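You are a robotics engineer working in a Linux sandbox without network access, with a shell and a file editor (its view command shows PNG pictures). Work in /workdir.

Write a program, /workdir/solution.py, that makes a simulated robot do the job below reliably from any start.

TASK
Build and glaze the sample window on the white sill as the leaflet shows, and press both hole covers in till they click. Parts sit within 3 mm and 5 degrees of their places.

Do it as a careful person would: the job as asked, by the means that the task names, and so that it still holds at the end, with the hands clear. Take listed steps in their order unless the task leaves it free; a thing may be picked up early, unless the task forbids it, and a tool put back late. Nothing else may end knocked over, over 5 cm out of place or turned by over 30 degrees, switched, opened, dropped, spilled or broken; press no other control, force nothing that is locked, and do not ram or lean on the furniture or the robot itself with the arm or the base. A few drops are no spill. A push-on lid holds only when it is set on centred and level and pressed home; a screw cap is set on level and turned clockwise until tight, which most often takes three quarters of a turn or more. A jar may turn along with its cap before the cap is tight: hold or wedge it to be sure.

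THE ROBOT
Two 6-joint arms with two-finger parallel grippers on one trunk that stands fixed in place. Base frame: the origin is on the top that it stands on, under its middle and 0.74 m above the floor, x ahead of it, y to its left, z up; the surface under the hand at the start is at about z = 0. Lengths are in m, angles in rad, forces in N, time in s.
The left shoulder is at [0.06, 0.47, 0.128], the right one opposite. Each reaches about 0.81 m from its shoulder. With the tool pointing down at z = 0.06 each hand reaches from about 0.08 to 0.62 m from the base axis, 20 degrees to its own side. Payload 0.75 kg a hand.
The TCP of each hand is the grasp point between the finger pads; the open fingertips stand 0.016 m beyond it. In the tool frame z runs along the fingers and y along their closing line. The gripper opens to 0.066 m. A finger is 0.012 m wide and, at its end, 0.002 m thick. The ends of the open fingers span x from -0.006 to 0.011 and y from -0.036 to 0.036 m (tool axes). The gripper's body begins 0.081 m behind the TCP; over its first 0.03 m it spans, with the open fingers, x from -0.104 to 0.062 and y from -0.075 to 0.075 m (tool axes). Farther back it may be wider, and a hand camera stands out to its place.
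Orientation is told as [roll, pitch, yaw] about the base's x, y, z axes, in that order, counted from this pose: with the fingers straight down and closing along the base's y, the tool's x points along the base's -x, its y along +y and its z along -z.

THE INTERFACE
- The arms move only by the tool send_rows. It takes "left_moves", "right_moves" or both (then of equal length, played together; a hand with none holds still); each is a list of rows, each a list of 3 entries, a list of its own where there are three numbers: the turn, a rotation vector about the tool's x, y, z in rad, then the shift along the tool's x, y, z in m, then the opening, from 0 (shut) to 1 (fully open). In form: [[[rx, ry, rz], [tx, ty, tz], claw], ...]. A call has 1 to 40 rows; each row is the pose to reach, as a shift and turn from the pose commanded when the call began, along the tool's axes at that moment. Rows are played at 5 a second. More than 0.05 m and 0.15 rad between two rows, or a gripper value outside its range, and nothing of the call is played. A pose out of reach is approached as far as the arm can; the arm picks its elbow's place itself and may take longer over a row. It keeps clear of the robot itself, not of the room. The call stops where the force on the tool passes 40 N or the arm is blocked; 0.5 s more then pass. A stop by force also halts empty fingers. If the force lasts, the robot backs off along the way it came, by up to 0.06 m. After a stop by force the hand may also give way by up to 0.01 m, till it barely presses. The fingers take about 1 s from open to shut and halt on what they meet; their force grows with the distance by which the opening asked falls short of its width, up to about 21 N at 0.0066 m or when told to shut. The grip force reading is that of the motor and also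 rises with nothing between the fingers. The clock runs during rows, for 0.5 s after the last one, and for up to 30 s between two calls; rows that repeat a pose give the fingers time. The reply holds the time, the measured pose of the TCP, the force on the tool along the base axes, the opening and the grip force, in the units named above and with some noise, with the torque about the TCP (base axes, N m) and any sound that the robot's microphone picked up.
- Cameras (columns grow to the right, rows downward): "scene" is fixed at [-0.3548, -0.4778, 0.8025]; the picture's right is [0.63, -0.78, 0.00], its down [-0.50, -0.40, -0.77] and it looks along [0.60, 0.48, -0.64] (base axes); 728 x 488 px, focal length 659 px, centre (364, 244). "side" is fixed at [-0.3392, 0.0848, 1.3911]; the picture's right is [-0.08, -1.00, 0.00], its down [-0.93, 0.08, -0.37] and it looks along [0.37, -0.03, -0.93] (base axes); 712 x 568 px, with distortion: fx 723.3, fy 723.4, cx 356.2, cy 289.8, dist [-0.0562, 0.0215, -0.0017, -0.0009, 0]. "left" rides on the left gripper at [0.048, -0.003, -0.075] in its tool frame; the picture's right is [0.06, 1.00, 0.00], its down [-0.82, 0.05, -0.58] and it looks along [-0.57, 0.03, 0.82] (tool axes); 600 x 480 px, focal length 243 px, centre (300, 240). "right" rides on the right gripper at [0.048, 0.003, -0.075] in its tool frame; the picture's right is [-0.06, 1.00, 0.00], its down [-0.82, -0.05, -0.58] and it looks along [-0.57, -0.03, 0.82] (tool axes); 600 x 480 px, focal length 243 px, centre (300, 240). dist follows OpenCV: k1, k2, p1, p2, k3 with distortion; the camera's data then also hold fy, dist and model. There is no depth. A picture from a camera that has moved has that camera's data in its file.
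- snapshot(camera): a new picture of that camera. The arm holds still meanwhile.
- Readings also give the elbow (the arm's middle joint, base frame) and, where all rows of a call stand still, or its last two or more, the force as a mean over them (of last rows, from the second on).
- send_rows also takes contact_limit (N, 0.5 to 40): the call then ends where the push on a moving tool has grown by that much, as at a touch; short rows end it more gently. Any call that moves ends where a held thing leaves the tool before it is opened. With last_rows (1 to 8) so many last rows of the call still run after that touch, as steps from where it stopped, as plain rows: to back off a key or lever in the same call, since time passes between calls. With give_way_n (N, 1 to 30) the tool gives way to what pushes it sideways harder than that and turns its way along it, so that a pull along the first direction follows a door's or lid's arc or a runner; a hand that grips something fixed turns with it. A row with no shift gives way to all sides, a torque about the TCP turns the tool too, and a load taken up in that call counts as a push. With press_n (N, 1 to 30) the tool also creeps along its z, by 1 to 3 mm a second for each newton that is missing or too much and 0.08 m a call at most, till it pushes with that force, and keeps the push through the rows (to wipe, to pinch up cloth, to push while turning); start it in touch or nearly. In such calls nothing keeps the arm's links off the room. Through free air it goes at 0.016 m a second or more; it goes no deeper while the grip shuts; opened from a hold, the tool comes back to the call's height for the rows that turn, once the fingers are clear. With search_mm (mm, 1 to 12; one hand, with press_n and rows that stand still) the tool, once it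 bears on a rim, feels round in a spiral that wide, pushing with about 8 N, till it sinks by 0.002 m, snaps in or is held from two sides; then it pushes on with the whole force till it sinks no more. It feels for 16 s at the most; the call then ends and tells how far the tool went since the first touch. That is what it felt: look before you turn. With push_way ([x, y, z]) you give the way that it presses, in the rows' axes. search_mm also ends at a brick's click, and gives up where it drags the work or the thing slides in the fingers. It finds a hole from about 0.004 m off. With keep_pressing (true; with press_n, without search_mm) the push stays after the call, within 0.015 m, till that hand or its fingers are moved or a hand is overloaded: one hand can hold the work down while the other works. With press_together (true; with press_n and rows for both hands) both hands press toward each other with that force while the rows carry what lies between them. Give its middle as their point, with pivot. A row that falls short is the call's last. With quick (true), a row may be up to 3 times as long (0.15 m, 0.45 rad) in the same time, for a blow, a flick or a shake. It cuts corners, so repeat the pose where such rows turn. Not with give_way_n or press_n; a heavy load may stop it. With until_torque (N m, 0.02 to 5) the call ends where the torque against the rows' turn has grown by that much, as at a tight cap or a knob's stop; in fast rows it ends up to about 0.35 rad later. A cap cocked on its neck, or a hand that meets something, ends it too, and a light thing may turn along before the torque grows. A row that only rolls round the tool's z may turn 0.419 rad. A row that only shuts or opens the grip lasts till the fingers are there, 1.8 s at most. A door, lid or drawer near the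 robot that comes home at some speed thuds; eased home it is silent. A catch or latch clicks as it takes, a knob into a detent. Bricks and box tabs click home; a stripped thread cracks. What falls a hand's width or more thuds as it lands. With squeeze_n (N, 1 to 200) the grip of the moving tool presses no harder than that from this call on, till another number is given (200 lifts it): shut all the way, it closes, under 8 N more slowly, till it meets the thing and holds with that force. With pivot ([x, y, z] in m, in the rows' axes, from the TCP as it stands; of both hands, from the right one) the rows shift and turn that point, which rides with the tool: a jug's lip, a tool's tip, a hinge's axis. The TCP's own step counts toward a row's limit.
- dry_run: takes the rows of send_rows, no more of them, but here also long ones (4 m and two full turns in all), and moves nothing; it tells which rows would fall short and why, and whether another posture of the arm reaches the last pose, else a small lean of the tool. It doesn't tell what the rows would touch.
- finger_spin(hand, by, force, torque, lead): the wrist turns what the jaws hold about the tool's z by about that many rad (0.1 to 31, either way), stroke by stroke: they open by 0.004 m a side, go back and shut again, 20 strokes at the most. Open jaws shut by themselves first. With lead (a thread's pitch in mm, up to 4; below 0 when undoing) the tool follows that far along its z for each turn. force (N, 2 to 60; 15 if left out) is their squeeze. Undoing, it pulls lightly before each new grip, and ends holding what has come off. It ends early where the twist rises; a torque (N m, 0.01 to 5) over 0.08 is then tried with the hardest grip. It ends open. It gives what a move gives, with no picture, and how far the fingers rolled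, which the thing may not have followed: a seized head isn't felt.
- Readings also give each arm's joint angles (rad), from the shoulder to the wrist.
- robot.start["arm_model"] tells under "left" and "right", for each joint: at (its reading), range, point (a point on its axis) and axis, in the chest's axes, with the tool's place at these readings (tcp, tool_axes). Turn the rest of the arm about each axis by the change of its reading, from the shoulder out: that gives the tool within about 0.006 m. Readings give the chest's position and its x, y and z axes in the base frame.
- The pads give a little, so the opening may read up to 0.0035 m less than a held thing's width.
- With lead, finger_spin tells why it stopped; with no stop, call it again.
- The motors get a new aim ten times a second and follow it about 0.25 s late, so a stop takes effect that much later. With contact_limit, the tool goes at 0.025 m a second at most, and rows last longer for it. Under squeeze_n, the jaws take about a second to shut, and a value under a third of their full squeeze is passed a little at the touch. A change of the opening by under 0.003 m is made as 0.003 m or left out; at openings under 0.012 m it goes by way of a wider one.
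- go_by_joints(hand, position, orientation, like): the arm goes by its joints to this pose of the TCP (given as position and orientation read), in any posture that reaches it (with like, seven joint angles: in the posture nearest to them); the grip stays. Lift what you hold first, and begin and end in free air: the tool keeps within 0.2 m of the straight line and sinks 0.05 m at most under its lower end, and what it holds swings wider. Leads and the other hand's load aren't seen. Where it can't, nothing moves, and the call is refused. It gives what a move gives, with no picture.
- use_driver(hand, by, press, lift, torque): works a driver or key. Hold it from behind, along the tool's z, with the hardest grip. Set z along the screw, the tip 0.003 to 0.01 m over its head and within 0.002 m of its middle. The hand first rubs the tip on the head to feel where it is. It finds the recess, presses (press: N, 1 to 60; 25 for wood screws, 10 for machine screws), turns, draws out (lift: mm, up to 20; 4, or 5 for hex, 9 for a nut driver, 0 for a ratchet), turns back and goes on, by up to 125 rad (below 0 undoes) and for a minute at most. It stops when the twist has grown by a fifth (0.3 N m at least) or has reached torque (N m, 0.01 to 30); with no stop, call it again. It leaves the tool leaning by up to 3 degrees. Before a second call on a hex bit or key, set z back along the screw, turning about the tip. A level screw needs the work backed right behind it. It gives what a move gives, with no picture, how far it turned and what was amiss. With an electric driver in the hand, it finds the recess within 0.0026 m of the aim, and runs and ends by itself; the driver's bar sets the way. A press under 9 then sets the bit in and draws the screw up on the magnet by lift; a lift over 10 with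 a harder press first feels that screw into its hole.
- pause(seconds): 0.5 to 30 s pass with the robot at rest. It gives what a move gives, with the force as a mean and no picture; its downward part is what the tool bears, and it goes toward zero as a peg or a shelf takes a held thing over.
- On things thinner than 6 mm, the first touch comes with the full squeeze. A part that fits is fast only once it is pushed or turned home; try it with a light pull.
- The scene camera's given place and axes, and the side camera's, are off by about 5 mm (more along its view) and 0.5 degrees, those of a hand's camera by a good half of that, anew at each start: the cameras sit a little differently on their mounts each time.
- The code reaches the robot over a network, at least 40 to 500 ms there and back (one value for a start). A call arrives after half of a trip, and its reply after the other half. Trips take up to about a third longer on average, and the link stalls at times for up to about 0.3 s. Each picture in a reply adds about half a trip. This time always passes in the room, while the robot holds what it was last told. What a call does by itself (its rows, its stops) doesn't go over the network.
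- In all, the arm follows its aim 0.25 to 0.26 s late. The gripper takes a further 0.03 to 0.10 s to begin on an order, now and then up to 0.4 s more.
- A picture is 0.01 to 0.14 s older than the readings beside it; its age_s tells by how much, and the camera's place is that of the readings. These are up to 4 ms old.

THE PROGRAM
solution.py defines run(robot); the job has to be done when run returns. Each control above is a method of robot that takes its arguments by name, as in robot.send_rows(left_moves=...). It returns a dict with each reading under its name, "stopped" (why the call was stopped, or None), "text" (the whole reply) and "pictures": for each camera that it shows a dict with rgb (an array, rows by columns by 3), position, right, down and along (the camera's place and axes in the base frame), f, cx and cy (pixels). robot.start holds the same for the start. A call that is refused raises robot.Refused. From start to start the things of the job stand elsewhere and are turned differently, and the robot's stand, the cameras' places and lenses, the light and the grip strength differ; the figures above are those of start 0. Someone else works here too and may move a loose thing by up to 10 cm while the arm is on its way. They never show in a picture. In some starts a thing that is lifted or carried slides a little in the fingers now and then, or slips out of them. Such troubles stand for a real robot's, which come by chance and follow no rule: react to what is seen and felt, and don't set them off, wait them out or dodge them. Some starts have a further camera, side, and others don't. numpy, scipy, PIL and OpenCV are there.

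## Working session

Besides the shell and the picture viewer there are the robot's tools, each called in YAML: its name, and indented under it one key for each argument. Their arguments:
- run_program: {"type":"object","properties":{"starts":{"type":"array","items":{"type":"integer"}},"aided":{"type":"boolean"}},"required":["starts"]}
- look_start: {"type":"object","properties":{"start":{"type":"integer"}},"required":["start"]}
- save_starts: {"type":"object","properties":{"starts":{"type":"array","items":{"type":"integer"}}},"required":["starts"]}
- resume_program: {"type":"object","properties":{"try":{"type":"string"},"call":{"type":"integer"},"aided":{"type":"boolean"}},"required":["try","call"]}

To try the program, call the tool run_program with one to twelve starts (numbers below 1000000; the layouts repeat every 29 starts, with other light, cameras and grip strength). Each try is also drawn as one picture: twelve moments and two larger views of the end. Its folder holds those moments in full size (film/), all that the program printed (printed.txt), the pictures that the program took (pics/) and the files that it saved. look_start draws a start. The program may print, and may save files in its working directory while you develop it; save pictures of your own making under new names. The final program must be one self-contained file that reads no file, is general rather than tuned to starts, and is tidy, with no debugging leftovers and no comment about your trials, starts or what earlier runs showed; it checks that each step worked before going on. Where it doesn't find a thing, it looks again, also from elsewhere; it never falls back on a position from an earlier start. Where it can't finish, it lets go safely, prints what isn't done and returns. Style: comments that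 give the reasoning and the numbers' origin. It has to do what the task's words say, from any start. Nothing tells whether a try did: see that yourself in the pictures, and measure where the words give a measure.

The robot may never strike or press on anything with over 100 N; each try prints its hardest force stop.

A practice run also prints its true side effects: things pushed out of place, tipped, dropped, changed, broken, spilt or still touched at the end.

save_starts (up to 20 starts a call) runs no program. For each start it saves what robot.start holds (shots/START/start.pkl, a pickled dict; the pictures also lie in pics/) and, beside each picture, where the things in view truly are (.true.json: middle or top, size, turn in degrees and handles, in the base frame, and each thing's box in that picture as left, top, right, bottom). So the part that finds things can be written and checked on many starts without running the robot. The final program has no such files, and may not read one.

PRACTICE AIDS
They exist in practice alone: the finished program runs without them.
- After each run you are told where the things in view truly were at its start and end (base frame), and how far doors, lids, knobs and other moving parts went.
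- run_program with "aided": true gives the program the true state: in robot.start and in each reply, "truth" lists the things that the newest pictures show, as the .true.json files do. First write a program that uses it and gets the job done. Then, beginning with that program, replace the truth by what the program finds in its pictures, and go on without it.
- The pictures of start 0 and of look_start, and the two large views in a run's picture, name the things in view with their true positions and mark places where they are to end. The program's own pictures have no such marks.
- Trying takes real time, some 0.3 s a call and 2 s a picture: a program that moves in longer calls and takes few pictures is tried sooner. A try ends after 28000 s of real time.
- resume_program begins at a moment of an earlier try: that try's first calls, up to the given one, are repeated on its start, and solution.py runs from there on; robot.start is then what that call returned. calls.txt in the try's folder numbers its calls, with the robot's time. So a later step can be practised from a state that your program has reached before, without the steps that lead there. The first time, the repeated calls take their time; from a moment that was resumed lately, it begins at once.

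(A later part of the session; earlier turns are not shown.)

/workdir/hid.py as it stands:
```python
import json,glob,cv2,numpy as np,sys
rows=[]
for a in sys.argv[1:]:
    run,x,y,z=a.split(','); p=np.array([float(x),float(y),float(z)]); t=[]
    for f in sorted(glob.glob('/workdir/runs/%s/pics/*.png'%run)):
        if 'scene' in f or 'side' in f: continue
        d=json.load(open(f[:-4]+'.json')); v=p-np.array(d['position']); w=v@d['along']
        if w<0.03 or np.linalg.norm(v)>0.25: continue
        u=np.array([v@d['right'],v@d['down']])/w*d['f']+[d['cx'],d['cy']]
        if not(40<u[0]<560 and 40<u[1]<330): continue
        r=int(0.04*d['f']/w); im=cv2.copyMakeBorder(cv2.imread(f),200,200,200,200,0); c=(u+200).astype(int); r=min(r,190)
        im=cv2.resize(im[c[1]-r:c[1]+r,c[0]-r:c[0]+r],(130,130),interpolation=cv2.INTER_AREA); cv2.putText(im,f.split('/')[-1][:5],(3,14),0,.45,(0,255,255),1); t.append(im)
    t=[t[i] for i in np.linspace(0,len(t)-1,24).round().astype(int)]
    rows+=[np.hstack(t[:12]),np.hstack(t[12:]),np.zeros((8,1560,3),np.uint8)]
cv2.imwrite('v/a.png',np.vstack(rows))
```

View /workdir/v/a.png

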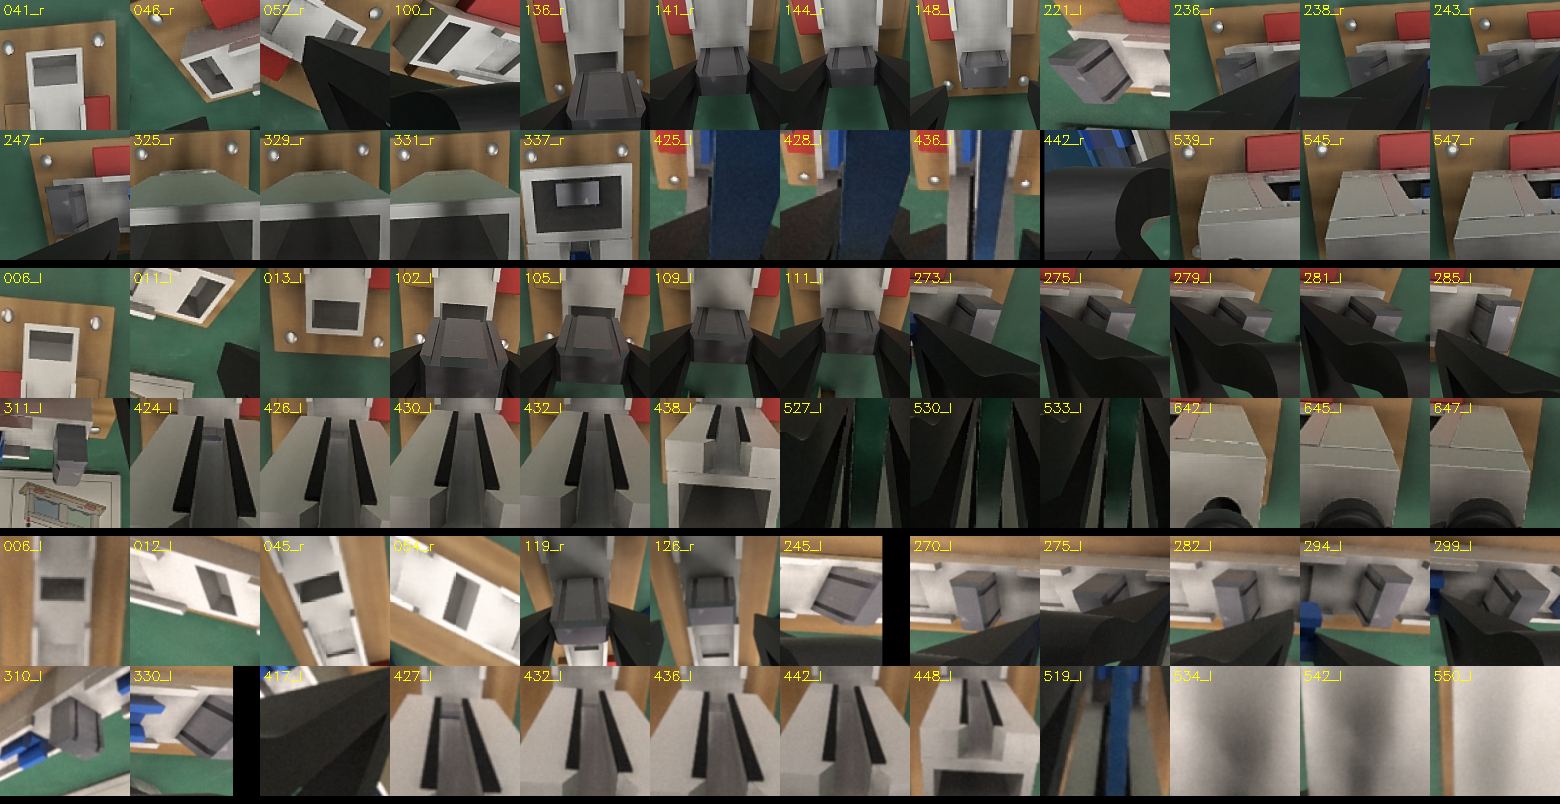

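View /workdir/runs/057_start2110/film.png

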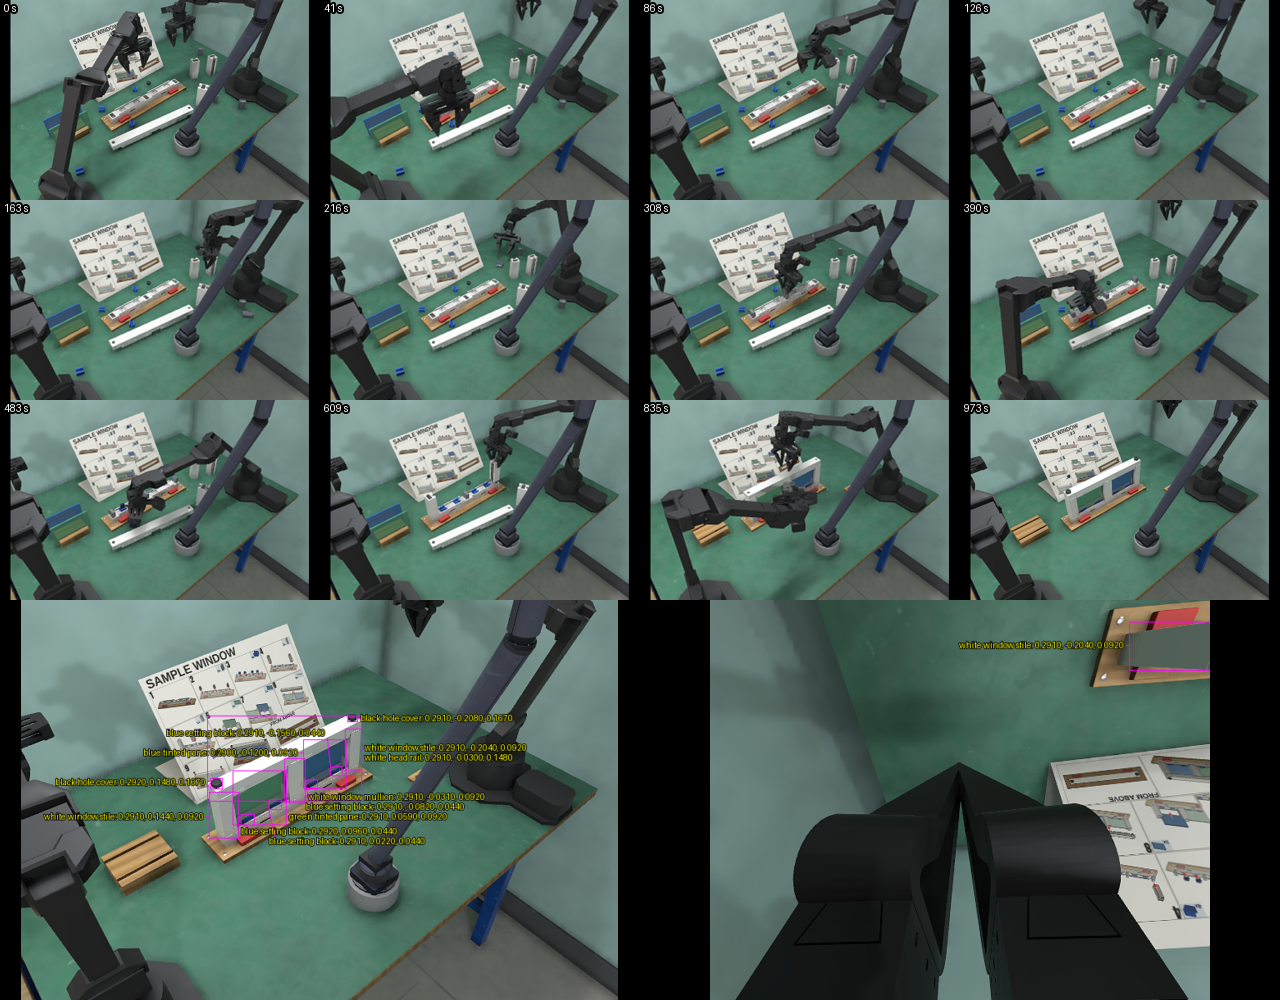

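run_program:
  starts: [2117,2118,2119,2120,2121,2122,2123,2125,2126,2127,2128,2129]

```text
start 2117: the program ran to its end; ended at 885 s after 601 calls; force stops 0; side effects: none; picture: runs/058_start2117/film.png
truly, at the start (base frame, m): frame spigot middle [0.417, 0.017, 0.023], turned -64.0 degrees; white window stile middle [0.268, -0.239, 0.052], turned -155.0 degrees; frame spigot middle [0.034, 0.094, 0.023], turned 165.0 degrees; white window mullion middle [0.334, -0.336, 0.052], turned 20.0 degrees; frame spigot middle [0.357, -0.102, 0.023], turned -64.0 degrees; white window stile middle [0.355, -0.404, 0.052], turned -111.0 degrees; blue setting block middle [0.085, 0.094, 0.009], turned 15.0 degrees; blue setting block middle [0.122, 0.264, 0.009], turned -21.0 degrees; blue setting block middle [0.186, 0.384, 0.009], turned 89.0 degrees; blue setting block middle [0.369, 0.104, 0.009], turned -86.0 degrees; green tinted pane middle [0.321, 0.415, 0.055], turned -90.0 degrees; blue tinted pane middle [0.381, 0.415, 0.055], turned -90.0 degrees; white head rail middle [0.164, 0.041, 0.019], turned -92.0 degrees; black hole cover middle [0.502, -0.301, 0.008], turned 136.0 degrees; black hole cover middle [0.271, -0.403, 0.008], turned 27.0 degrees; leaflet middle [0.566, 0.071, 0.133], turned -90.0 degrees
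truly, at the end (base frame, m): frame spigot middle [0.291, 0.07, 0.043], turned -90.0 degrees; white window stile middle [0.291, 0.243, 0.092], turned -90.0 degrees; frame spigot middle [0.291, 0.248, 0.043], turned 90.0 degrees; white window mullion middle [0.291, 0.07, 0.092], turned -90.0 degrees; frame spigot middle [0.291, -0.108, 0.043], turned 90.0 degrees; white window stile middle [0.292, -0.104, 0.092], turned 90.0 degrees; blue setting block middle [0.291, -0.056, 0.044], turned -90.0 degrees; blue setting block middle [0.291, 0.121, 0.044], turned -90.0 degrees; blue setting block middle [0.291, 0.196, 0.044], turned 90.0 degrees; blue setting block middle [0.291, 0.017, 0.044], turned 90.0 degrees; green tinted pane middle [0.29, 0.159, 0.092], turned -90.0 degrees; blue tinted pane middle [0.291, -0.019, 0.092], turned -90.0 degrees; white head rail middle [0.291, 0.07, 0.148], turned 90.0 degrees; black hole cover middle [0.291, 0.248, 0.167], turned -78.0 degrees; black hole cover middle [0.292, -0.108, 0.167], turned 80.0 degrees
setting block 4: the setting block is not where it was
The window is built and both covers have clicked.

start 2118: the program ran to its end; ended at 901 s after 521 calls; force stops 0; side effects: none; picture: runs/058_start2118/film.png
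truly, at the start (base frame, m): frame spigot middle [0.484, -0.149, 0.023], turned 140.0 degrees; white window stile middle [0.439, 0.007, 0.052], turned -113.0 degrees; frame spigot middle [0.294, -0.27, 0.023], turned 11.0 degrees; white window mullion middle [0.112, 0.103, 0.052], turned -136.0 degrees; frame spigot middle [0.066, -0.271, 0.023], turned 25.0 degrees; white window stile middle [0.454, -0.276, 0.052], turned -69.0 degrees; blue setting block middle [0.162, 0.283, 0.009], turned -40.0 degrees; blue setting block middle [0.281, 0.158, 0.009], turned 106.0 degrees; blue setting block middle [0.267, 0.105, 0.009], turned 62.0 degrees; blue setting block middle [0.43, -0.063, 0.009], turned -174.0 degrees; green tinted pane middle [0.371, 0.365, 0.055], turned -90.0 degrees; blue tinted pane middle [0.431, 0.365, 0.055], turned -90.0 degrees; white head rail middle [0.213, 0.039, 0.019], turned -91.0 degrees; black hole cover middle [0.274, -0.046, 0.008], turned -149.0 degrees; black hole cover middle [0.474, -0.071, 0.008], turned 98.0 degrees; leaflet middle [0.617, -0.04, 0.133], turned -89.0 degrees
truly, at the end (base frame, m): frame spigot middle [0.341, 0.198, 0.043], turned 90.0 degrees; white window stile middle [0.341, 0.194, 0.092], turned -90.0 degrees; frame spigot middle [0.341, 0.02, 0.043], turned 90.0 degrees; white window mullion middle [0.341, 0.02, 0.092], turned 90.0 degrees; frame spigot middle [0.341, -0.158, 0.043], turned -90.0 degrees; white window stile middle [0.342, -0.154, 0.092], turned 90.0 degrees; blue setting block middle [0.342, 0.146, 0.044], turned -90.0 degrees; blue setting block middle [0.342, 0.072, 0.044], turned 90.0 degrees; blue setting block middle [0.341, -0.032, 0.044], turned -90.0 degrees; blue setting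 block middle [0.341, -0.106, 0.044], turned -90.0 degrees; green tinted pane middle [0.341, 0.11, 0.092], turned 90.0 degrees; blue tinted pane middle [0.342, -0.07, 0.092], turned -90.0 degrees; white head rail middle [0.342, 0.02, 0.148], turned 90.0 degrees; black hole cover middle [0.342, 0.198, 0.167], turned -131.0 degrees; black hole cover middle [0.342, -0.158, 0.167], turned 44.0 degrees
The window is built and both covers have clicked.

start 2119: the program ran to its end; ended at 929 s after 538 calls; force stops 0; side effects: none; picture: runs/058_start2119/film.png
truly, at the start (base frame, m): frame spigot middle [0.332, -0.378, 0.023], turned 0.0 degrees; white window stile middle [0.254, -0.316, 0.052], turned 171.0 degrees; frame spigot middle [0.401, -0.427, 0.023], turned -91.0 degrees; white window mullion middle [0.333, -0.465, 0.052], turned 160.0 degrees; frame spigot middle [0.079, -0.217, 0.023], turned -49.0 degrees; white window stile middle [0.399, -0.326, 0.052], turned -8.0 degrees; blue setting block middle [0.079, 0.234, 0.009], turned 170.0 degrees; blue setting block middle [0.208, 0.221, 0.009], turned 152.0 degrees; blue setting block middle [0.368, 0.193, 0.009], turned 37.0 degrees; blue setting block middle [0.577, 0.282, 0.009], turned 134.0 degrees; green tinted pane middle [0.321, 0.315, 0.055], turned -90.0 degrees; blue tinted pane middle [0.381, 0.315, 0.055], turned -90.0 degrees; white head rail middle [0.17, -0.049, 0.019], turned -92.0 degrees; black hole cover middle [0.238, -0.39, 0.008], turned -17.0 degrees; black hole cover middle [0.06, -0.132, 0.008], turned -62.0 degrees; leaflet middle [0.572, 0.003, 0.133], turned -90.0 degrees
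truly, at the end (base frame, m): frame spigot middle [0.291, -0.03, 0.043], turned -90.0 degrees; white window stile middle [0.292, 0.143, 0.092], turned -90.0 degrees; frame spigot middle [0.291, -0.208, 0.043], turned -90.0 degrees; white window mullion middle [0.291, -0.031, 0.092], turned -91.0 degrees; frame spigot middle [0.291, 0.148, 0.043], turned 90.0 degrees; white window stile middle [0.291, -0.204, 0.092], turned 90.0 degrees; blue setting block middle [0.291, 0.021, 0.044], turned -90.0 degrees; blue setting block middle [0.291, -0.082, 0.044], turned 90.0 degrees; blue setting block middle [0.291, -0.156, 0.044], turned 90.0 degrees; blue setting block middle [0.291, 0.096, 0.044], turned 90.0 degrees; green tinted pane middle [0.292, 0.059, 0.092], turned -90.0 degrees; blue tinted pane middle [0.291, -0.121, 0.092], turned 90.0 degrees; white head rail middle [0.291, -0.031, 0.148], turned 90.0 degrees; black hole cover middle [0.29, -0.209, 0.167], turned 28.0 degrees; black hole cover middle [0.292, 0.147, 0.167], turned -144.0 degrees
right hole cover: the hole cover is not where it was
The window is built and both covers have clicked.

start 2120: the program ran to its end; ended at 831 s after 546 calls; force stops 0; side effects: none; picture: runs/058_start2120/film.png
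truly, at the start (base frame, m): frame spigot middle [0.241, -0.238, 0.023], turned 121.0 degrees; white window stile middle [0.344, -0.331, 0.052], turned 7.0 degrees; frame spigot middle [0.347, -0.179, 0.023], turned -140.0 degrees; white window mullion middle [0.259, -0.451, 0.052], turned 91.0 degrees; frame spigot middle [0.025, -0.227, 0.023], turned -122.0 degrees; white window stile middle [-0.008, -0.338, 0.052], turned -160.0 degrees; blue setting block middle [0.478, 0.491, 0.009], turned -5.0 degrees; blue setting block middle [0.151, 0.313, 0.009], turned 163.0 degrees; blue setting block middle [0.394, 0.183, 0.009], turned -70.0 degrees; blue setting block middle [0.402, 0.077, 0.009], turned -93.0 degrees; green tinted pane middle [0.321, 0.415, 0.055], turned -90.0 degrees; blue tinted pane middle [0.381, 0.415, 0.055], turned -90.0 degrees; white head rail middle [0.178, 0.058, 0.019], turned 100.0 degrees; black hole cover middle [0.308, -0.236, 0.008], turned -147.0 degrees; black hole cover middle [0.246, -0.309, 0.008], turned 71.0 degrees; leaflet middle [0.543, 0.062, 0.133], turned -89.0 degrees
truly, at the end (base frame, m): frame spigot middle [0.291, -0.108, 0.043], turned -90.0 degrees; white window stile middle [0.292, 0.244, 0.092], turned -90.0 degrees; frame spigot middle [0.291, 0.248, 0.043], turned -90.0 degrees; white window mullion middle [0.292, 0.07, 0.092], turned -90.0 degrees; frame spigot middle [0.291, 0.07, 0.043], turned 90.0 degrees; white window stile middle [0.292, -0.104, 0.092], turned 90.0 degrees; blue setting block middle [0.292, 0.196, 0.044], turned -90.0 degrees; blue setting block middle [0.292, 0.122, 0.044], turned -90.0 degrees; blue setting block middle [0.291, 0.018, 0.044], turned -90.0 degrees; blue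 setting block middle [0.291, -0.056, 0.044], turned -90.0 degrees; green tinted pane middle [0.292, 0.159, 0.092], turned -90.0 degrees; blue tinted pane middle [0.292, -0.021, 0.092], turned 90.0 degrees; white head rail middle [0.292, 0.07, 0.148], turned 90.0 degrees; black hole cover middle [0.292, 0.248, 0.167], turned -40.0 degrees; black hole cover middle [0.292, -0.108, 0.167], turned -173.0 degrees
The window is built and both covers have clicked.

start 2121: the program ran to its end; ended at 1018 s after 664 calls; force stops 0; side effects: none; picture: runs/058_start2121/film.png
truly, at the start (base frame, m): frame spigot middle [0.497, -0.313, 0.023], turned -10.0 degrees; white window stile middle [0.179, -0.307, 0.052], turned 35.0 degrees; frame spigot middle [0.276, -0.393, 0.023], turned -55.0 degrees; white window mullion middle [0.445, 0.097, 0.052], turned -48.0 degrees; frame spigot middle [0.448, -0.126, 0.023], turned 109.0 degrees; white window stile middle [0.175, -0.005, 0.052], turned 0.0 degrees; blue setting block middle [0.124, 0.353, 0.009], turned 162.0 degrees; blue setting block middle [0.233, 0.117, 0.009], turned 78.0 degrees; blue setting block middle [0.094, 0.266, 0.009], turned -109.0 degrees; blue setting block middle [0.143, 0.282, 0.009], turned 116.0 degrees; green tinted pane middle [0.371, 0.365, 0.055], turned -90.0 degrees; blue tinted pane middle [0.431, 0.365, 0.055], turned -90.0 degrees; white head rail middle [0.107, -0.044, 0.019], turned -93.0 degrees; black hole cover middle [0.211, -0.179, 0.008], turned -33.0 degrees; black hole cover middle [0.298, -0.3, 0.008], turned 44.0 degrees; leaflet middle [0.615, 0.02, 0.133], turned -90.0 degrees
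truly, at the end (base frame, m): frame spigot middle [0.341, 0.02, 0.043], turned -90.0 degrees; white window stile middle [0.341, -0.153, 0.092], turned 90.0 degrees; frame spigot middle [0.341, -0.158, 0.043], turned 90.0 degrees; white window mullion middle [0.341, 0.021, 0.092], turned -90.0 degrees; frame spigot middle [0.341, 0.198, 0.043], turned -90.0 degrees; white window stile middle [0.341, 0.194, 0.092], turned -90.0 degrees; blue setting block middle [0.341, 0.146, 0.044], turned -90.0 degrees; blue setting block middle [0.341, -0.106, 0.044], turned -90.0 degrees; blue setting block middle [0.341, -0.032, 0.044], turned 90.0 degrees; blue setting block middle [0.341, 0.072, 0.044], turned -90.0 degrees; green tinted pane middle [0.341, 0.11, 0.092], turned -90.0 degrees; blue tinted pane middle [0.341, -0.067, 0.092], turned -90.0 degrees; white head rail middle [0.341, 0.021, 0.148], turned 90.0 degrees; black hole cover middle [0.341, 0.199, 0.167], turned 97.0 degrees; black hole cover middle [0.341, -0.157, 0.167], turned 172.0 degrees
The window is built and both covers have clicked.

start 2122: the program ran to its end; ended at 974 s after 524 calls; force stops 0; side effects: none; picture: runs/058_start2122/film.png
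truly, at the start (base frame, m): frame spigot middle [0.28, -0.116, 0.023], turned -44.0 degrees; white window stile middle [0.301, -0.341, 0.052], turned -5.0 degrees; frame spigot middle [0.125, -0.221, 0.023], turned -159.0 degrees; white window mullion middle [0.125, -0.321, 0.052], turned -80.0 degrees; frame spigot middle [0.425, -0.079, 0.023], turned -130.0 degrees; white window stile middle [0.429, -0.366, 0.052], turned 23.0 degrees; blue setting block middle [0.055, 0.283, 0.009], turned 139.0 degrees; blue setting block middle [0.549, 0.275, 0.009], turned -95.0 degrees; blue setting block middle [0.429, 0.108, 0.009], turned -31.0 degrees; blue setting block middle [0.268, -0.012, 0.009], turned -41.0 degrees; green tinted pane middle [0.371, 0.315, 0.055], turned -90.0 degrees; blue tinted pane middle [0.431, 0.315, 0.055], turned -90.0 degrees; white head rail middle [0.197, 0.046, 0.019], turned -87.0 degrees; black hole cover middle [0.539, -0.327, 0.008], turned -151.0 degrees; black hole cover middle [0.361, -0.334, 0.008], turned -104.0 degrees; leaflet middle [0.617, -0.012, 0.133], turned -91.0 degrees
truly, at the end (base frame, m): frame spigot middle [0.341, -0.03, 0.043], turned 90.0 degrees; white window stile middle [0.341, 0.143, 0.092], turned -90.0 degrees; frame spigot middle [0.341, -0.208, 0.043], turned 90.0 degrees; white window mullion middle [0.341, -0.03, 0.092], turned 90.0 degrees; frame spigot middle [0.341, 0.148, 0.043], turned -90.0 degrees; white window stile middle [0.341, -0.204, 0.092], turned 90.0 degrees; blue setting block middle [0.341, 0.096, 0.044], turned 90.0 degrees; blue setting block middle [0.341, 0.022, 0.044], turned -90.0 degrees; blue setting block middle [0.341, -0.082, 0.044], turned 90.0 degrees;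 blue setting block middle [0.341, -0.157, 0.044], turned 90.0 degrees; green tinted pane middle [0.342, 0.058, 0.092], turned 90.0 degrees; blue tinted pane middle [0.341, -0.121, 0.092], turned 90.0 degrees; white head rail middle [0.341, -0.031, 0.148], turned -90.0 degrees; black hole cover middle [0.341, 0.147, 0.167], turned -61.0 degrees; black hole cover middle [0.341, -0.209, 0.167], turned 82.0 degrees
The window is built and both covers have clicked.

start 2123: the program ran to its end; ended at 837 s after 690 calls; force stops 0; side effects: none; picture: runs/058_start2123/film.png
truly, at the start (base frame, m): frame spigot middle [0.065, -0.267, 0.023], turned -11.0 degrees; white window stile middle [0.152, -0.228, 0.052], turned -174.0 degrees; frame spigot middle [0.33, -0.436, 0.023], turned -101.0 degrees; white window mullion middle [0.134, -0.13, 0.052], turned 70.0 degrees; frame spigot middle [0.366, -0.265, 0.023], turned -33.0 degrees; white window stile middle [0.483, -0.273, 0.052], turned 157.0 degrees; blue setting block middle [0.462, 0.255, 0.009], turned 34.0 degrees; blue setting block middle [0.214, 0.271, 0.009], turned 8.0 degrees; blue setting block middle [0.176, 0.18, 0.009], turned 10.0 degrees; blue setting block middle [0.2, 0.434, 0.009], turned 76.0 degrees; green tinted pane middle [0.371, 0.365, 0.055], turned -90.0 degrees; blue tinted pane middle [0.431, 0.365, 0.055], turned -90.0 degrees; white head rail middle [0.238, -0.009, 0.019], turned -89.0 degrees; black hole cover middle [0.17, -0.326, 0.008], turned 157.0 degrees; black hole cover middle [0.449, -0.006, 0.008], turned -60.0 degrees; leaflet middle [0.606, -0.006, 0.133], turned -90.0 degrees
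truly, at the end (base frame, m): frame spigot middle [0.341, 0.02, 0.043], turned 90.0 degrees; white window stile middle [0.341, 0.194, 0.092], turned -90.0 degrees; frame spigot middle [0.341, -0.158, 0.043], turned -90.0 degrees; white window mullion middle [0.341, 0.02, 0.092], turned 90.0 degrees; white window stile middle [0.341, -0.154, 0.092], turned 90.0 degrees; blue setting block middle [0.341, -0.032, 0.044], turned -90.0 degrees; blue setting block middle [0.341, 0.072, 0.044], turned -89.0 degrees; blue setting block middle [0.341, -0.106, 0.044], turned -90.0 degrees; blue setting block middle [0.341, 0.146, 0.044], turned -90.0 degrees; green tinted pane middle [0.342, 0.11, 0.092], turned -90.0 degrees; blue tinted pane middle [0.342, -0.069, 0.092], turned 90.0 degrees; white head rail middle [0.341, 0.02, 0.148], turned -90.0 degrees; black hole cover middle [0.342, -0.158, 0.167], turned 170.0 degrees; black hole cover middle [0.341, 0.198, 0.167], turned 98.0 degrees
The window is built and both covers have clicked.

start 2125: the program ran to its end; ended at 920 s after 527 calls; force stops 0; side effects: none; picture: runs/058_start2125/film.png
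truly, at the start (base frame, m): frame spigot middle [0.227, -0.142, 0.023], turned 26.0 degrees; white window stile middle [0.297, -0.302, 0.052], turned 37.0 degrees; frame spigot middle [0.428, 0.019, 0.023], turned 170.0 degrees; white window mullion middle [0.419, -0.327, 0.052], turned 122.0 degrees; frame spigot middle [0.356, -0.262, 0.023], turned -148.0 degrees; white window stile middle [0.454, -0.21, 0.052], turned -1.0 degrees; blue setting block middle [0.237, 0.121, 0.009], turned 37.0 degrees; blue setting block middle [0.195, 0.336, 0.009], turned 11.0 degrees; blue setting block middle [0.253, -0.012, 0.009], turned -60.0 degrees; blue setting block middle [0.457, 0.16, 0.009], turned -116.0 degrees; green tinted pane middle [0.371, 0.365, 0.055], turned -90.0 degrees; blue tinted pane middle [0.431, 0.365, 0.055], turned -90.0 degrees; white head rail middle [0.128, -0.135, 0.019], turned 93.0 degrees; black hole cover middle [0.414, -0.403, 0.008], turned 158.0 degrees; black hole cover middle [0.363, -0.352, 0.008], turned -62.0 degrees; leaflet middle [0.615, 0.02, 0.133], turned -90.0 degrees
truly, at the end (base frame, m): frame spigot middle [0.341, 0.02, 0.043], turned -90.0 degrees; white window stile middle [0.341, -0.154, 0.092], turned 90.0 degrees; frame spigot middle [0.341, 0.198, 0.043], turned 90.0 degrees; white window mullion middle [0.341, 0.019, 0.092], turned 90.0 degrees; white window stile middle [0.342, 0.193, 0.092], turned -90.0 degrees; blue setting block middle [0.341, -0.032, 0.044], turned 90.0 degrees; blue setting block middle [0.341, 0.145, 0.044], turned -90.0 degrees; blue setting block middle [0.341, -0.106, 0.044], turned -90.0 degrees; blue setting block middle [0.341, 0.072, 0.044], turned 90.0 degrees; green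 tinted pane middle [0.341, 0.109, 0.092], turned 90.0 degrees; blue tinted pane middle [0.341, -0.07, 0.092], turned -90.0 degrees; white head rail middle [0.342, 0.019, 0.148], turned 90.0 degrees; black hole cover middle [0.342, -0.159, 0.167], turned -160.0 degrees; black hole cover middle [0.342, 0.197, 0.167], turned 127.0 degrees
The window is built and both covers have clicked.

start 2126: the program ran to its end; ended at 879 s after 615 calls; force stops 0; side effects: none; picture: runs/058_start2126/film.png
truly, at the start (base frame, m): frame spigot middle [0.396, -0.092, 0.023], turned 175.0 degrees; white window stile middle [0.415, 0.012, 0.052], turned -16.0 degrees; frame spigot middle [0.225, -0.046, 0.023], turned -125.0 degrees; white window mullion middle [0.388, 0.2, 0.052], turned 5.0 degrees; frame spigot middle [0.041, -0.334, 0.023], turned -38.0 degrees; white window stile middle [0.335, -0.28, 0.052], turned -171.0 degrees; blue setting block middle [0.124, 0.334, 0.009], turned 99.0 degrees; blue setting block middle [0.177, 0.298, 0.009], turned 134.0 degrees; blue setting block middle [0.497, 0.376, 0.009], turned 123.0 degrees; blue setting block middle [0.099, 0.107, 0.009], turned -127.0 degrees; green tinted pane middle [0.321, 0.415, 0.055], turned -90.0 degrees; blue tinted pane middle [0.381, 0.415, 0.055], turned -90.0 degrees; white head rail middle [0.171, 0.07, 0.019], turned -89.0 degrees; black hole cover middle [0.278, -0.215, 0.008], turned -164.0 degrees; black hole cover middle [-0.002, -0.165, 0.008], turned 88.0 degrees
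truly, at the end (base frame, m): frame spigot middle [0.291, 0.07, 0.043], turned -90.0 degrees; white window stile middle [0.291, 0.244, 0.092], turned -90.0 degrees; frame spigot middle [0.291, 0.248, 0.043], turned -90.0 degrees; white window mullion middle [0.291, 0.07, 0.092], turned 90.0 degrees; frame spigot middle [0.291, -0.108, 0.043], turned -90.0 degrees; white window stile middle [0.291, -0.103, 0.092], turned 90.0 degrees; blue setting block middle [0.291, 0.122, 0.044], turned 90.0 degrees; blue setting block middle [0.291, 0.018, 0.044], turned 90.0 degrees; blue setting block middle [0.291, 0.196, 0.044], turned 90.0 degrees; blue setting block middle [0.291, -0.056, 0.044], turned -90.0 degrees; green tinted pane middle [0.292, 0.16, 0.092], turned -90.0 degrees; blue tinted pane middle [0.292, -0.019, 0.092], turned -90.0 degrees; white head rail middle [0.292, 0.071, 0.148], turned -90.0 degrees; black hole cover middle [0.292, -0.107, 0.167], turned 106.0 degrees; black hole cover middle [0.292, 0.249, 0.167], turned 57.0 degrees
The window is built and both covers have clicked.

start 2127: the program ran to its end; ended at 958 s after 513 calls; force stops 0; side effects: none; picture: runs/058_start2127/film.png
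truly, at the start (base frame, m): frame spigot middle [0.132, -0.189, 0.023], turned -40.0 degrees; white window stile middle [0.541, -0.372, 0.052], turned 158.0 degrees; frame spigot middle [0.169, -0.132, 0.023], turned 154.0 degrees; white window mullion middle [0.4, -0.558, 0.052], turned 27.0 degrees; frame spigot middle [0.349, -0.335, 0.023], turned 53.0 degrees; white window stile middle [0.525, -0.244, 0.052], turned -46.0 degrees; blue setting block middle [0.23, 0.113, 0.009], turned 5.0 degrees; blue setting block middle [0.427, 0.125, 0.009], turned -76.0 degrees; blue setting block middle [0.174, 0.06, 0.009], turned 79.0 degrees; blue setting block middle [0.232, 0.335, 0.009], turned -6.0 degrees; green tinted pane middle [0.371, 0.315, 0.055], turned -90.0 degrees; blue tinted pane middle [0.431, 0.315, 0.055], turned -90.0 degrees; white head rail middle [0.251, -0.167, 0.019], turned 101.0 degrees; black hole cover middle [0.127, -0.061, 0.008], turned 16.0 degrees; black hole cover middle [0.218, -0.47, 0.008], turned 64.0 degrees; leaflet middle [0.579, 0.047, 0.133], turned -93.0 degrees
truly, at the end (base frame, m): frame spigot middle [0.341, -0.03, 0.043], turned -90.0 degrees; white window stile middle [0.34, -0.204, 0.092], turned 90.0 degrees; frame spigot middle [0.341, 0.148, 0.043], turned 90.0 degrees; white window mullion middle [0.341, -0.031, 0.092], turned 90.0 degrees; frame spigot middle [0.341, -0.208, 0.043], turned -90.0 degrees; white window stile middle [0.342, 0.143, 0.092], turned -90.0 degrees; blue setting block middle [0.341, -0.082, 0.044], turned 90.0 degrees; blue setting block middle [0.342, 0.021, 0.044], turned -90.0 degrees; blue setting block middle [0.341, -0.156, 0.044], turned 90.0 degrees; blue setting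 block middle [0.342, 0.095, 0.044], turned 90.0 degrees; green tinted pane middle [0.342, 0.058, 0.092], turned -90.0 degrees; blue tinted pane middle [0.341, -0.121, 0.092], turned -90.0 degrees; white head rail middle [0.341, -0.03, 0.148], turned -90.0 degrees; black hole cover middle [0.342, 0.148, 0.167], turned 72.0 degrees; black hole cover middle [0.34, -0.208, 0.167], turned 80.0 degrees
The window is built and both covers have clicked.

start 2128: the program ran to its end; ended at 841 s after 599 calls; force stops 0; side effects: none; picture: runs/058_start2128/film.png
truly, at the start (base frame, m): frame spigot middle [0.281, -0.396, 0.023], turned -130.0 degrees; white window stile middle [0.377, -0.615, 0.052], turned -35.0 degrees; frame spigot middle [0.137, -0.328, 0.023], turned 169.0 degrees; white window mullion middle [0.357, -0.505, 0.052], turned 135.0 degrees; frame spigot middle [0.435, -0.189, 0.023], turned -26.0 degrees; white window stile middle [0.104, -0.269, 0.052], turned 170.0 degrees; blue setting block middle [0.445, 0.094, 0.009], turned -40.0 degrees; blue setting block middle [0.267, 0.201, 0.009], turned -30.0 degrees; blue setting block middle [0.43, 0.159, 0.009], turned -93.0 degrees; blue setting block middle [0.616, 0.237, 0.009], turned 56.0 degrees; green tinted pane middle [0.371, 0.265, 0.055], turned -90.0 degrees; blue tinted pane middle [0.431, 0.265, 0.055], turned -90.0 degrees; white head rail middle [0.23, -0.116, 0.019], turned -90.0 degrees; black hole cover middle [0.129, -0.164, 0.008], turned 2.0 degrees; black hole cover middle [0.164, -0.556, 0.008], turned 164.0 degrees; leaflet middle [0.601, -0.112, 0.133], turned -92.0 degrees
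truly, at the end (base frame, m): frame spigot middle [0.341, -0.258, 0.043], turned -90.0 degrees; white window stile middle [0.341, -0.254, 0.092], turned 90.0 degrees; frame spigot middle [0.341, -0.08, 0.043], turned -90.0 degrees; white window mullion middle [0.342, -0.08, 0.092], turned 90.0 degrees; frame spigot middle [0.341, 0.098, 0.043], turned 90.0 degrees; white window stile middle [0.341, 0.094, 0.092], turned -90.0 degrees; blue setting block middle [0.341, -0.206, 0.044], turned -90.0 degrees; blue setting block middle [0.341, -0.029, 0.044], turned -90.0 degrees; blue setting block middle [0.341, -0.132, 0.044], turned -90.0 degrees; blue setting block middle [0.342, 0.045, 0.044], turned 90.0 degrees; green tinted pane middle [0.342, 0.008, 0.092], turned -90.0 degrees; blue tinted pane middle [0.341, -0.17, 0.092], turned 90.0 degrees; white head rail middle [0.341, -0.08, 0.148], turned -90.0 degrees; black hole cover middle [0.342, 0.098, 0.167], turned -26.0 degrees; black hole cover middle [0.341, -0.258, 0.167], turned -154.0 degrees
The window is built and both covers have clicked.

start 2129: the program ran to its end; ended at 1102 s after 607 calls; force stops 0; side effects: none; picture: runs/058_start2129/film.png
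truly, at the start (base frame, m): frame spigot middle [0.438, -0.141, 0.023], turned -141.0 degrees; white window stile middle [0.186, -0.355, 0.052], turned -104.0 degrees; frame spigot middle [0.232, -0.214, 0.023], turned 45.0 degrees; white window mullion middle [0.265, -0.384, 0.052], turned 163.0 degrees; frame spigot middle [0.171, -0.292, 0.023], turned 75.0 degrees; white window stile middle [0.281, -0.513, 0.052], turned -89.0 degrees; blue setting block middle [0.185, 0.316, 0.009], turned 82.0 degrees; blue setting block middle [0.6, 0.208, 0.009], turned -93.0 degrees; blue setting block middle [0.425, 0.081, 0.009], turned -51.0 degrees; blue setting block middle [0.482, 0.179, 0.009], turned -43.0 degrees; green tinted pane middle [0.371, 0.265, 0.055], turned -90.0 degrees; blue tinted pane middle [0.431, 0.265, 0.055], turned -90.0 degrees; white head rail middle [0.195, 0.068, 0.019], turned 80.0 degrees; black hole cover middle [0.35, -0.41, 0.008], turned 40.0 degrees; black hole cover middle [0.429, -0.314, 0.008], turned -146.0 degrees; leaflet middle [0.581, -0.139, 0.133], turned -87.0 degrees
truly, at the end (base frame, m): frame spigot middle [0.341, 0.098, 0.043], turned -90.0 degrees; white window stile middle [0.342, 0.093, 0.092], turned -90.0 degrees; frame spigot middle [0.341, -0.08, 0.043], turned 90.0 degrees; white window mullion middle [0.341, -0.081, 0.092], turned 90.0 degrees; frame spigot middle [0.341, -0.258, 0.043], turned -90.0 degrees; white window stile middle [0.34, -0.254, 0.092], turned 90.0 degrees; blue setting block middle [0.341, 0.045, 0.044], turned 90.0 degrees; blue setting block middle [0.341, -0.028, 0.044], turned -90.0 degrees; blue setting block middle [0.341, -0.207, 0.044], turned -90.0 degrees; blue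 setting block middle [0.341, -0.132, 0.044], turned -90.0 degrees; green tinted pane middle [0.342, 0.007, 0.092], turned -90.0 degrees; blue tinted pane middle [0.341, -0.171, 0.092], turned 90.0 degrees; white head rail middle [0.341, -0.081, 0.148], turned 90.0 degrees; black hole cover middle [0.34, -0.259, 0.167], turned 130.0 degrees; black hole cover middle [0.342, 0.097, 0.167], turned -160.0 degrees; leaflet middle [0.581, -0.139, 0.133], turned -87.0 degrees
The window is built and both covers have clicked.
```

```bash
cd /workdir && python hid.py 058_start2123,0.341,0.198,0.05 058_start2125,0.341,-0.158,0.05 && sed -n 1,60p src/85_places.py && grep -n "PANE_HALF =" src/*.py
```

```text
# ---------------------------------------------------------------------------
# The window, as the leaflet shows it
# ---------------------------------------------------------------------------

class Place:
    """Where a part belongs, in the sill's frame (mm).

    entry: how far over its seat it first meets what takes it. spare: how much wider than the
    part the fingers may open there."""

    def __init__(self, name, shape, y, z, yaw, entry, spare=12):
        self.name, self.shape, self.entry, self.spare = name, shape, entry * MM, spare * MM
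        self.pose = shift(0, y * MM, z * MM) @ turn(2, yaw * DEG)
        self.watched = shape in (*PANES, RAIL)
        self.thing = None       # the part, once it is home


def window():
    """The places in the leaflet's order. Left is the robot's left, toward +y."""
    posts = {'left': SOCKET_Y, 'middle': 0, 'right': -SOCKET_Y}
    block_z = SILL_TOP - RECESS_DEPTH
    rail_z = SILL_TOP + POST_HEIGHT - RAIL_SHOULDER
    places = [Place(f'{side} spigot', SPIGOT, y, SILL_TOP - SOCKET_DEPTH, 90, SOCKET_DEPTH)
              for side, y in posts.items()]
    places += [Place(f'setting block {n + 1}', BLOCK, y, block_z, 90, RECESS_DEPTH, spare=3.5)
               for n, y in enumerate(reversed(RECESS_Y))]
    places += [Place(f'{side} stile', STILE, posts[side], SILL_TOP, yaw, 46 - SOCKET_DEPTH)
               for side, yaw in (('left', -90), ('right', 90))]
    places.append(Place('mullion', MULLION, 0, SILL_TOP, 90, 46 - SOCKET_DEPTH))
    pane_z = block_z + 7.7
    places += [Place(shape.name, shape, y / 2, pane_z, 90, SILL_TOP + POST_HEIGHT - pane_z)
               for shape, y in ((GREEN_PANE, SOCKET_Y), (BLUE_PANE, -SOCKET_Y))]
    places.append(Place('head rail', RAIL, 0, rail_z, 90, RAIL_SHOULDER))
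    # Till it is pressed, a cover rests on its catch, 2 mm short of home.
    places += [Place(f'{side} hole cover', COVER, posts[side], rail_z + RAIL_TOP - COVER_STEM + 2, 0, COVER_STEM - 2)
               for side in ('left', 'right')]
    return places
```

View /workdir/v/a.png

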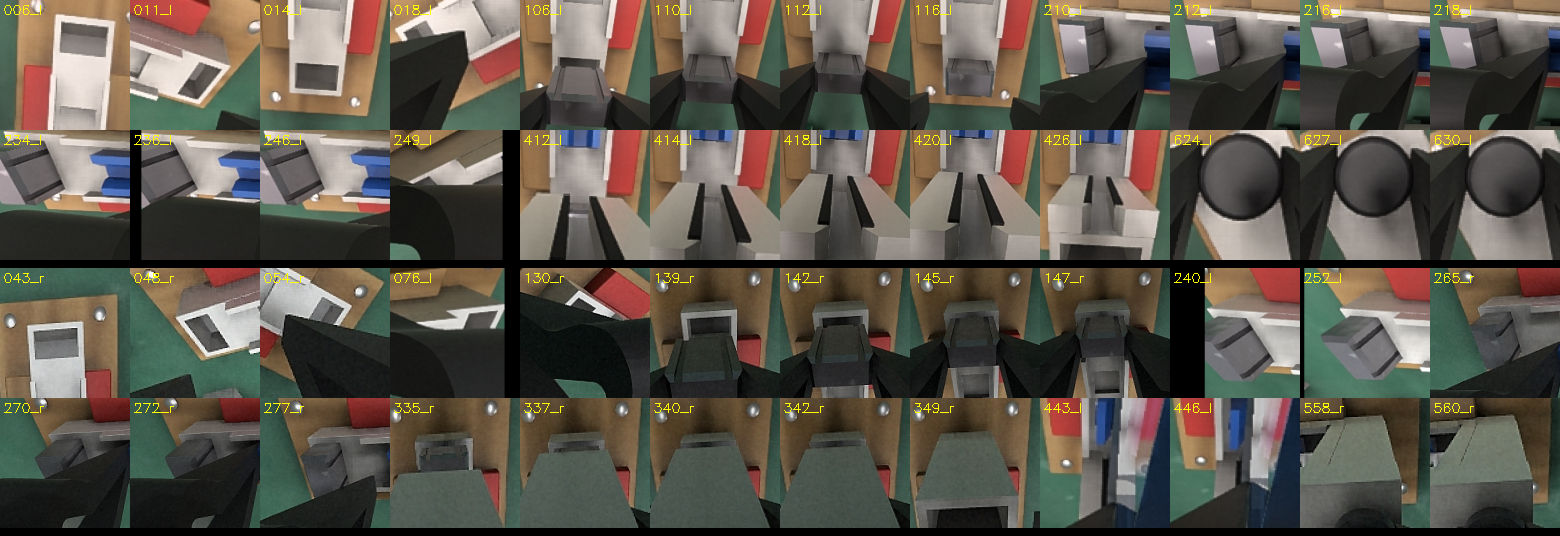

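```bash
cd /workdir && cmp solution.py old/solution_057.py && echo "same as tested" && wc -l solution.py && sed -n 1,13p solution.py && grep -n -i -E "\btrials?\b|\bstarts? [0-9]|earlier (run|try|start)|debug|truth|todo|pickle|imwrite|/workdir" solution.py; grep -n "print(" solution.py; python -m pyflakes solution.py 2>/dev/null; tail -n 62 solution.py; cat runs/057_start21*/printed.txt runs/058_start21*/printed.txt | sort | uniq -c
```

```text
same as tested
2640 solution.py
"""Builds and glazes the sample window on the white sill, and presses both hole covers in.

The leaflet's order: three spigots, four setting blocks, the two stiles with their grooves
inward, the mullion, the green pane on the left and the blue one on the right, the head rail,
the two hole covers.

The arms' readings are millimetres and degrees off, far more than the parts' fits allow. So
both arms are first calibrated on pictures of the clamped sill, and every grasp and insertion
is then steered by fitting the parts' edges to pictures from the hand cameras. Each step is
checked; a part that has moved, slid or fallen is looked for and taken again.

Units are metres and radians in the base frame, unless a number is said to be in mm or degrees.
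"""
1223:                    print(f'The {arm.side} hand did not get to its viewpoint: {trouble}')
2615:                print(f'{place.name}: {trouble}')
2625:                print(f'The {arm.side} hand could not be put away: {trouble}')
2633:            print(f'Stopped: {trouble!r}')
2636:        print('Not done: ' + ', '.join(undone) if undone else 'The window is built and both covers have clicked.')
                return carry
        return None

    def step(self, place, foresee):
        """One carry toward filling this place or, with foresee, toward keeping the covers in reach."""
        hands, room = self.hands, self.room
        for arm in room.arms:
            hands.recover(arm)
        self.survey.find_missing()
        own = self.own_parts(place.shape)
        leaning = is_leaning(own[0])
        carry = Righting(room, own[0]).choose() if leaning else (foresee and self.rescue()) or self.plan(place, own)
        if not carry:
            return hands.shove(own[0])
        thing = self.latest = carry.thing
        try:
            if not hands.take(carry):
                return
        except Trouble:
            thing.failed.append((carry.arm, carry.start @ carry.grasp))
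            raise
        thing.failed.clear()
        if leaning:
            return hands.stand_up(carry.arm)
        if not carry.place:
            return hands.set_down(carry.arm, carry.pose)
        (hands.fit_cover if place.shape is COVER else hands.seat)(carry.arm, carry.pose, place)
        thing.fixed, place.thing = True, thing

    def fill(self, place):
        for attempt in range(12):
            if place.thing:
                return
            try:
                self.step(place, foresee=place.shape is STILE and attempt < 3)      # the first tall parts
            except Trouble as trouble:
                print(f'{place.name}: {trouble}')
        if not place.thing:
            raise Hopeless(f'the {place.name} could not be seated')

    def finish(self):
        for arm in self.room.arms:
            try:
                self.hands.recover(arm)
                self.room.park(arm)
            except (Trouble, Hopeless) as trouble:
                print(f'The {arm.side} hand could not be put away: {trouble}')

    def run(self):
        try:
            self.survey.run()
            for place in self.places:
                self.fill(place)
        except Exception as trouble:    # whatever it is, the hands must still be put away
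            print(f'Stopped: {trouble!r}')
        self.finish()
        undone = [place.name for place in self.places if not place.thing]
        print('Not done: ' + ', '.join(undone) if undone else 'The window is built and both covers have clicked.')


def run(robot):
    Job(robot).run()
     24 The window is built and both covers have clicked.
      1 blue pane: the blue pane does not sit right
      1 left spigot: stopped in row 7 (right hand): the held thing left the tool; the commanded pose is now the measured one
      1 left stile: the stile is not where it was
      2 right hole cover: the hole cover is not where it was
      1 right spigot: stopped in row 5 (right hand): the held thing left the tool; the commanded pose is now the measured one
      1 setting block 2: the setting block is not where it was
      2 setting block 4: the setting block is not where it was
```

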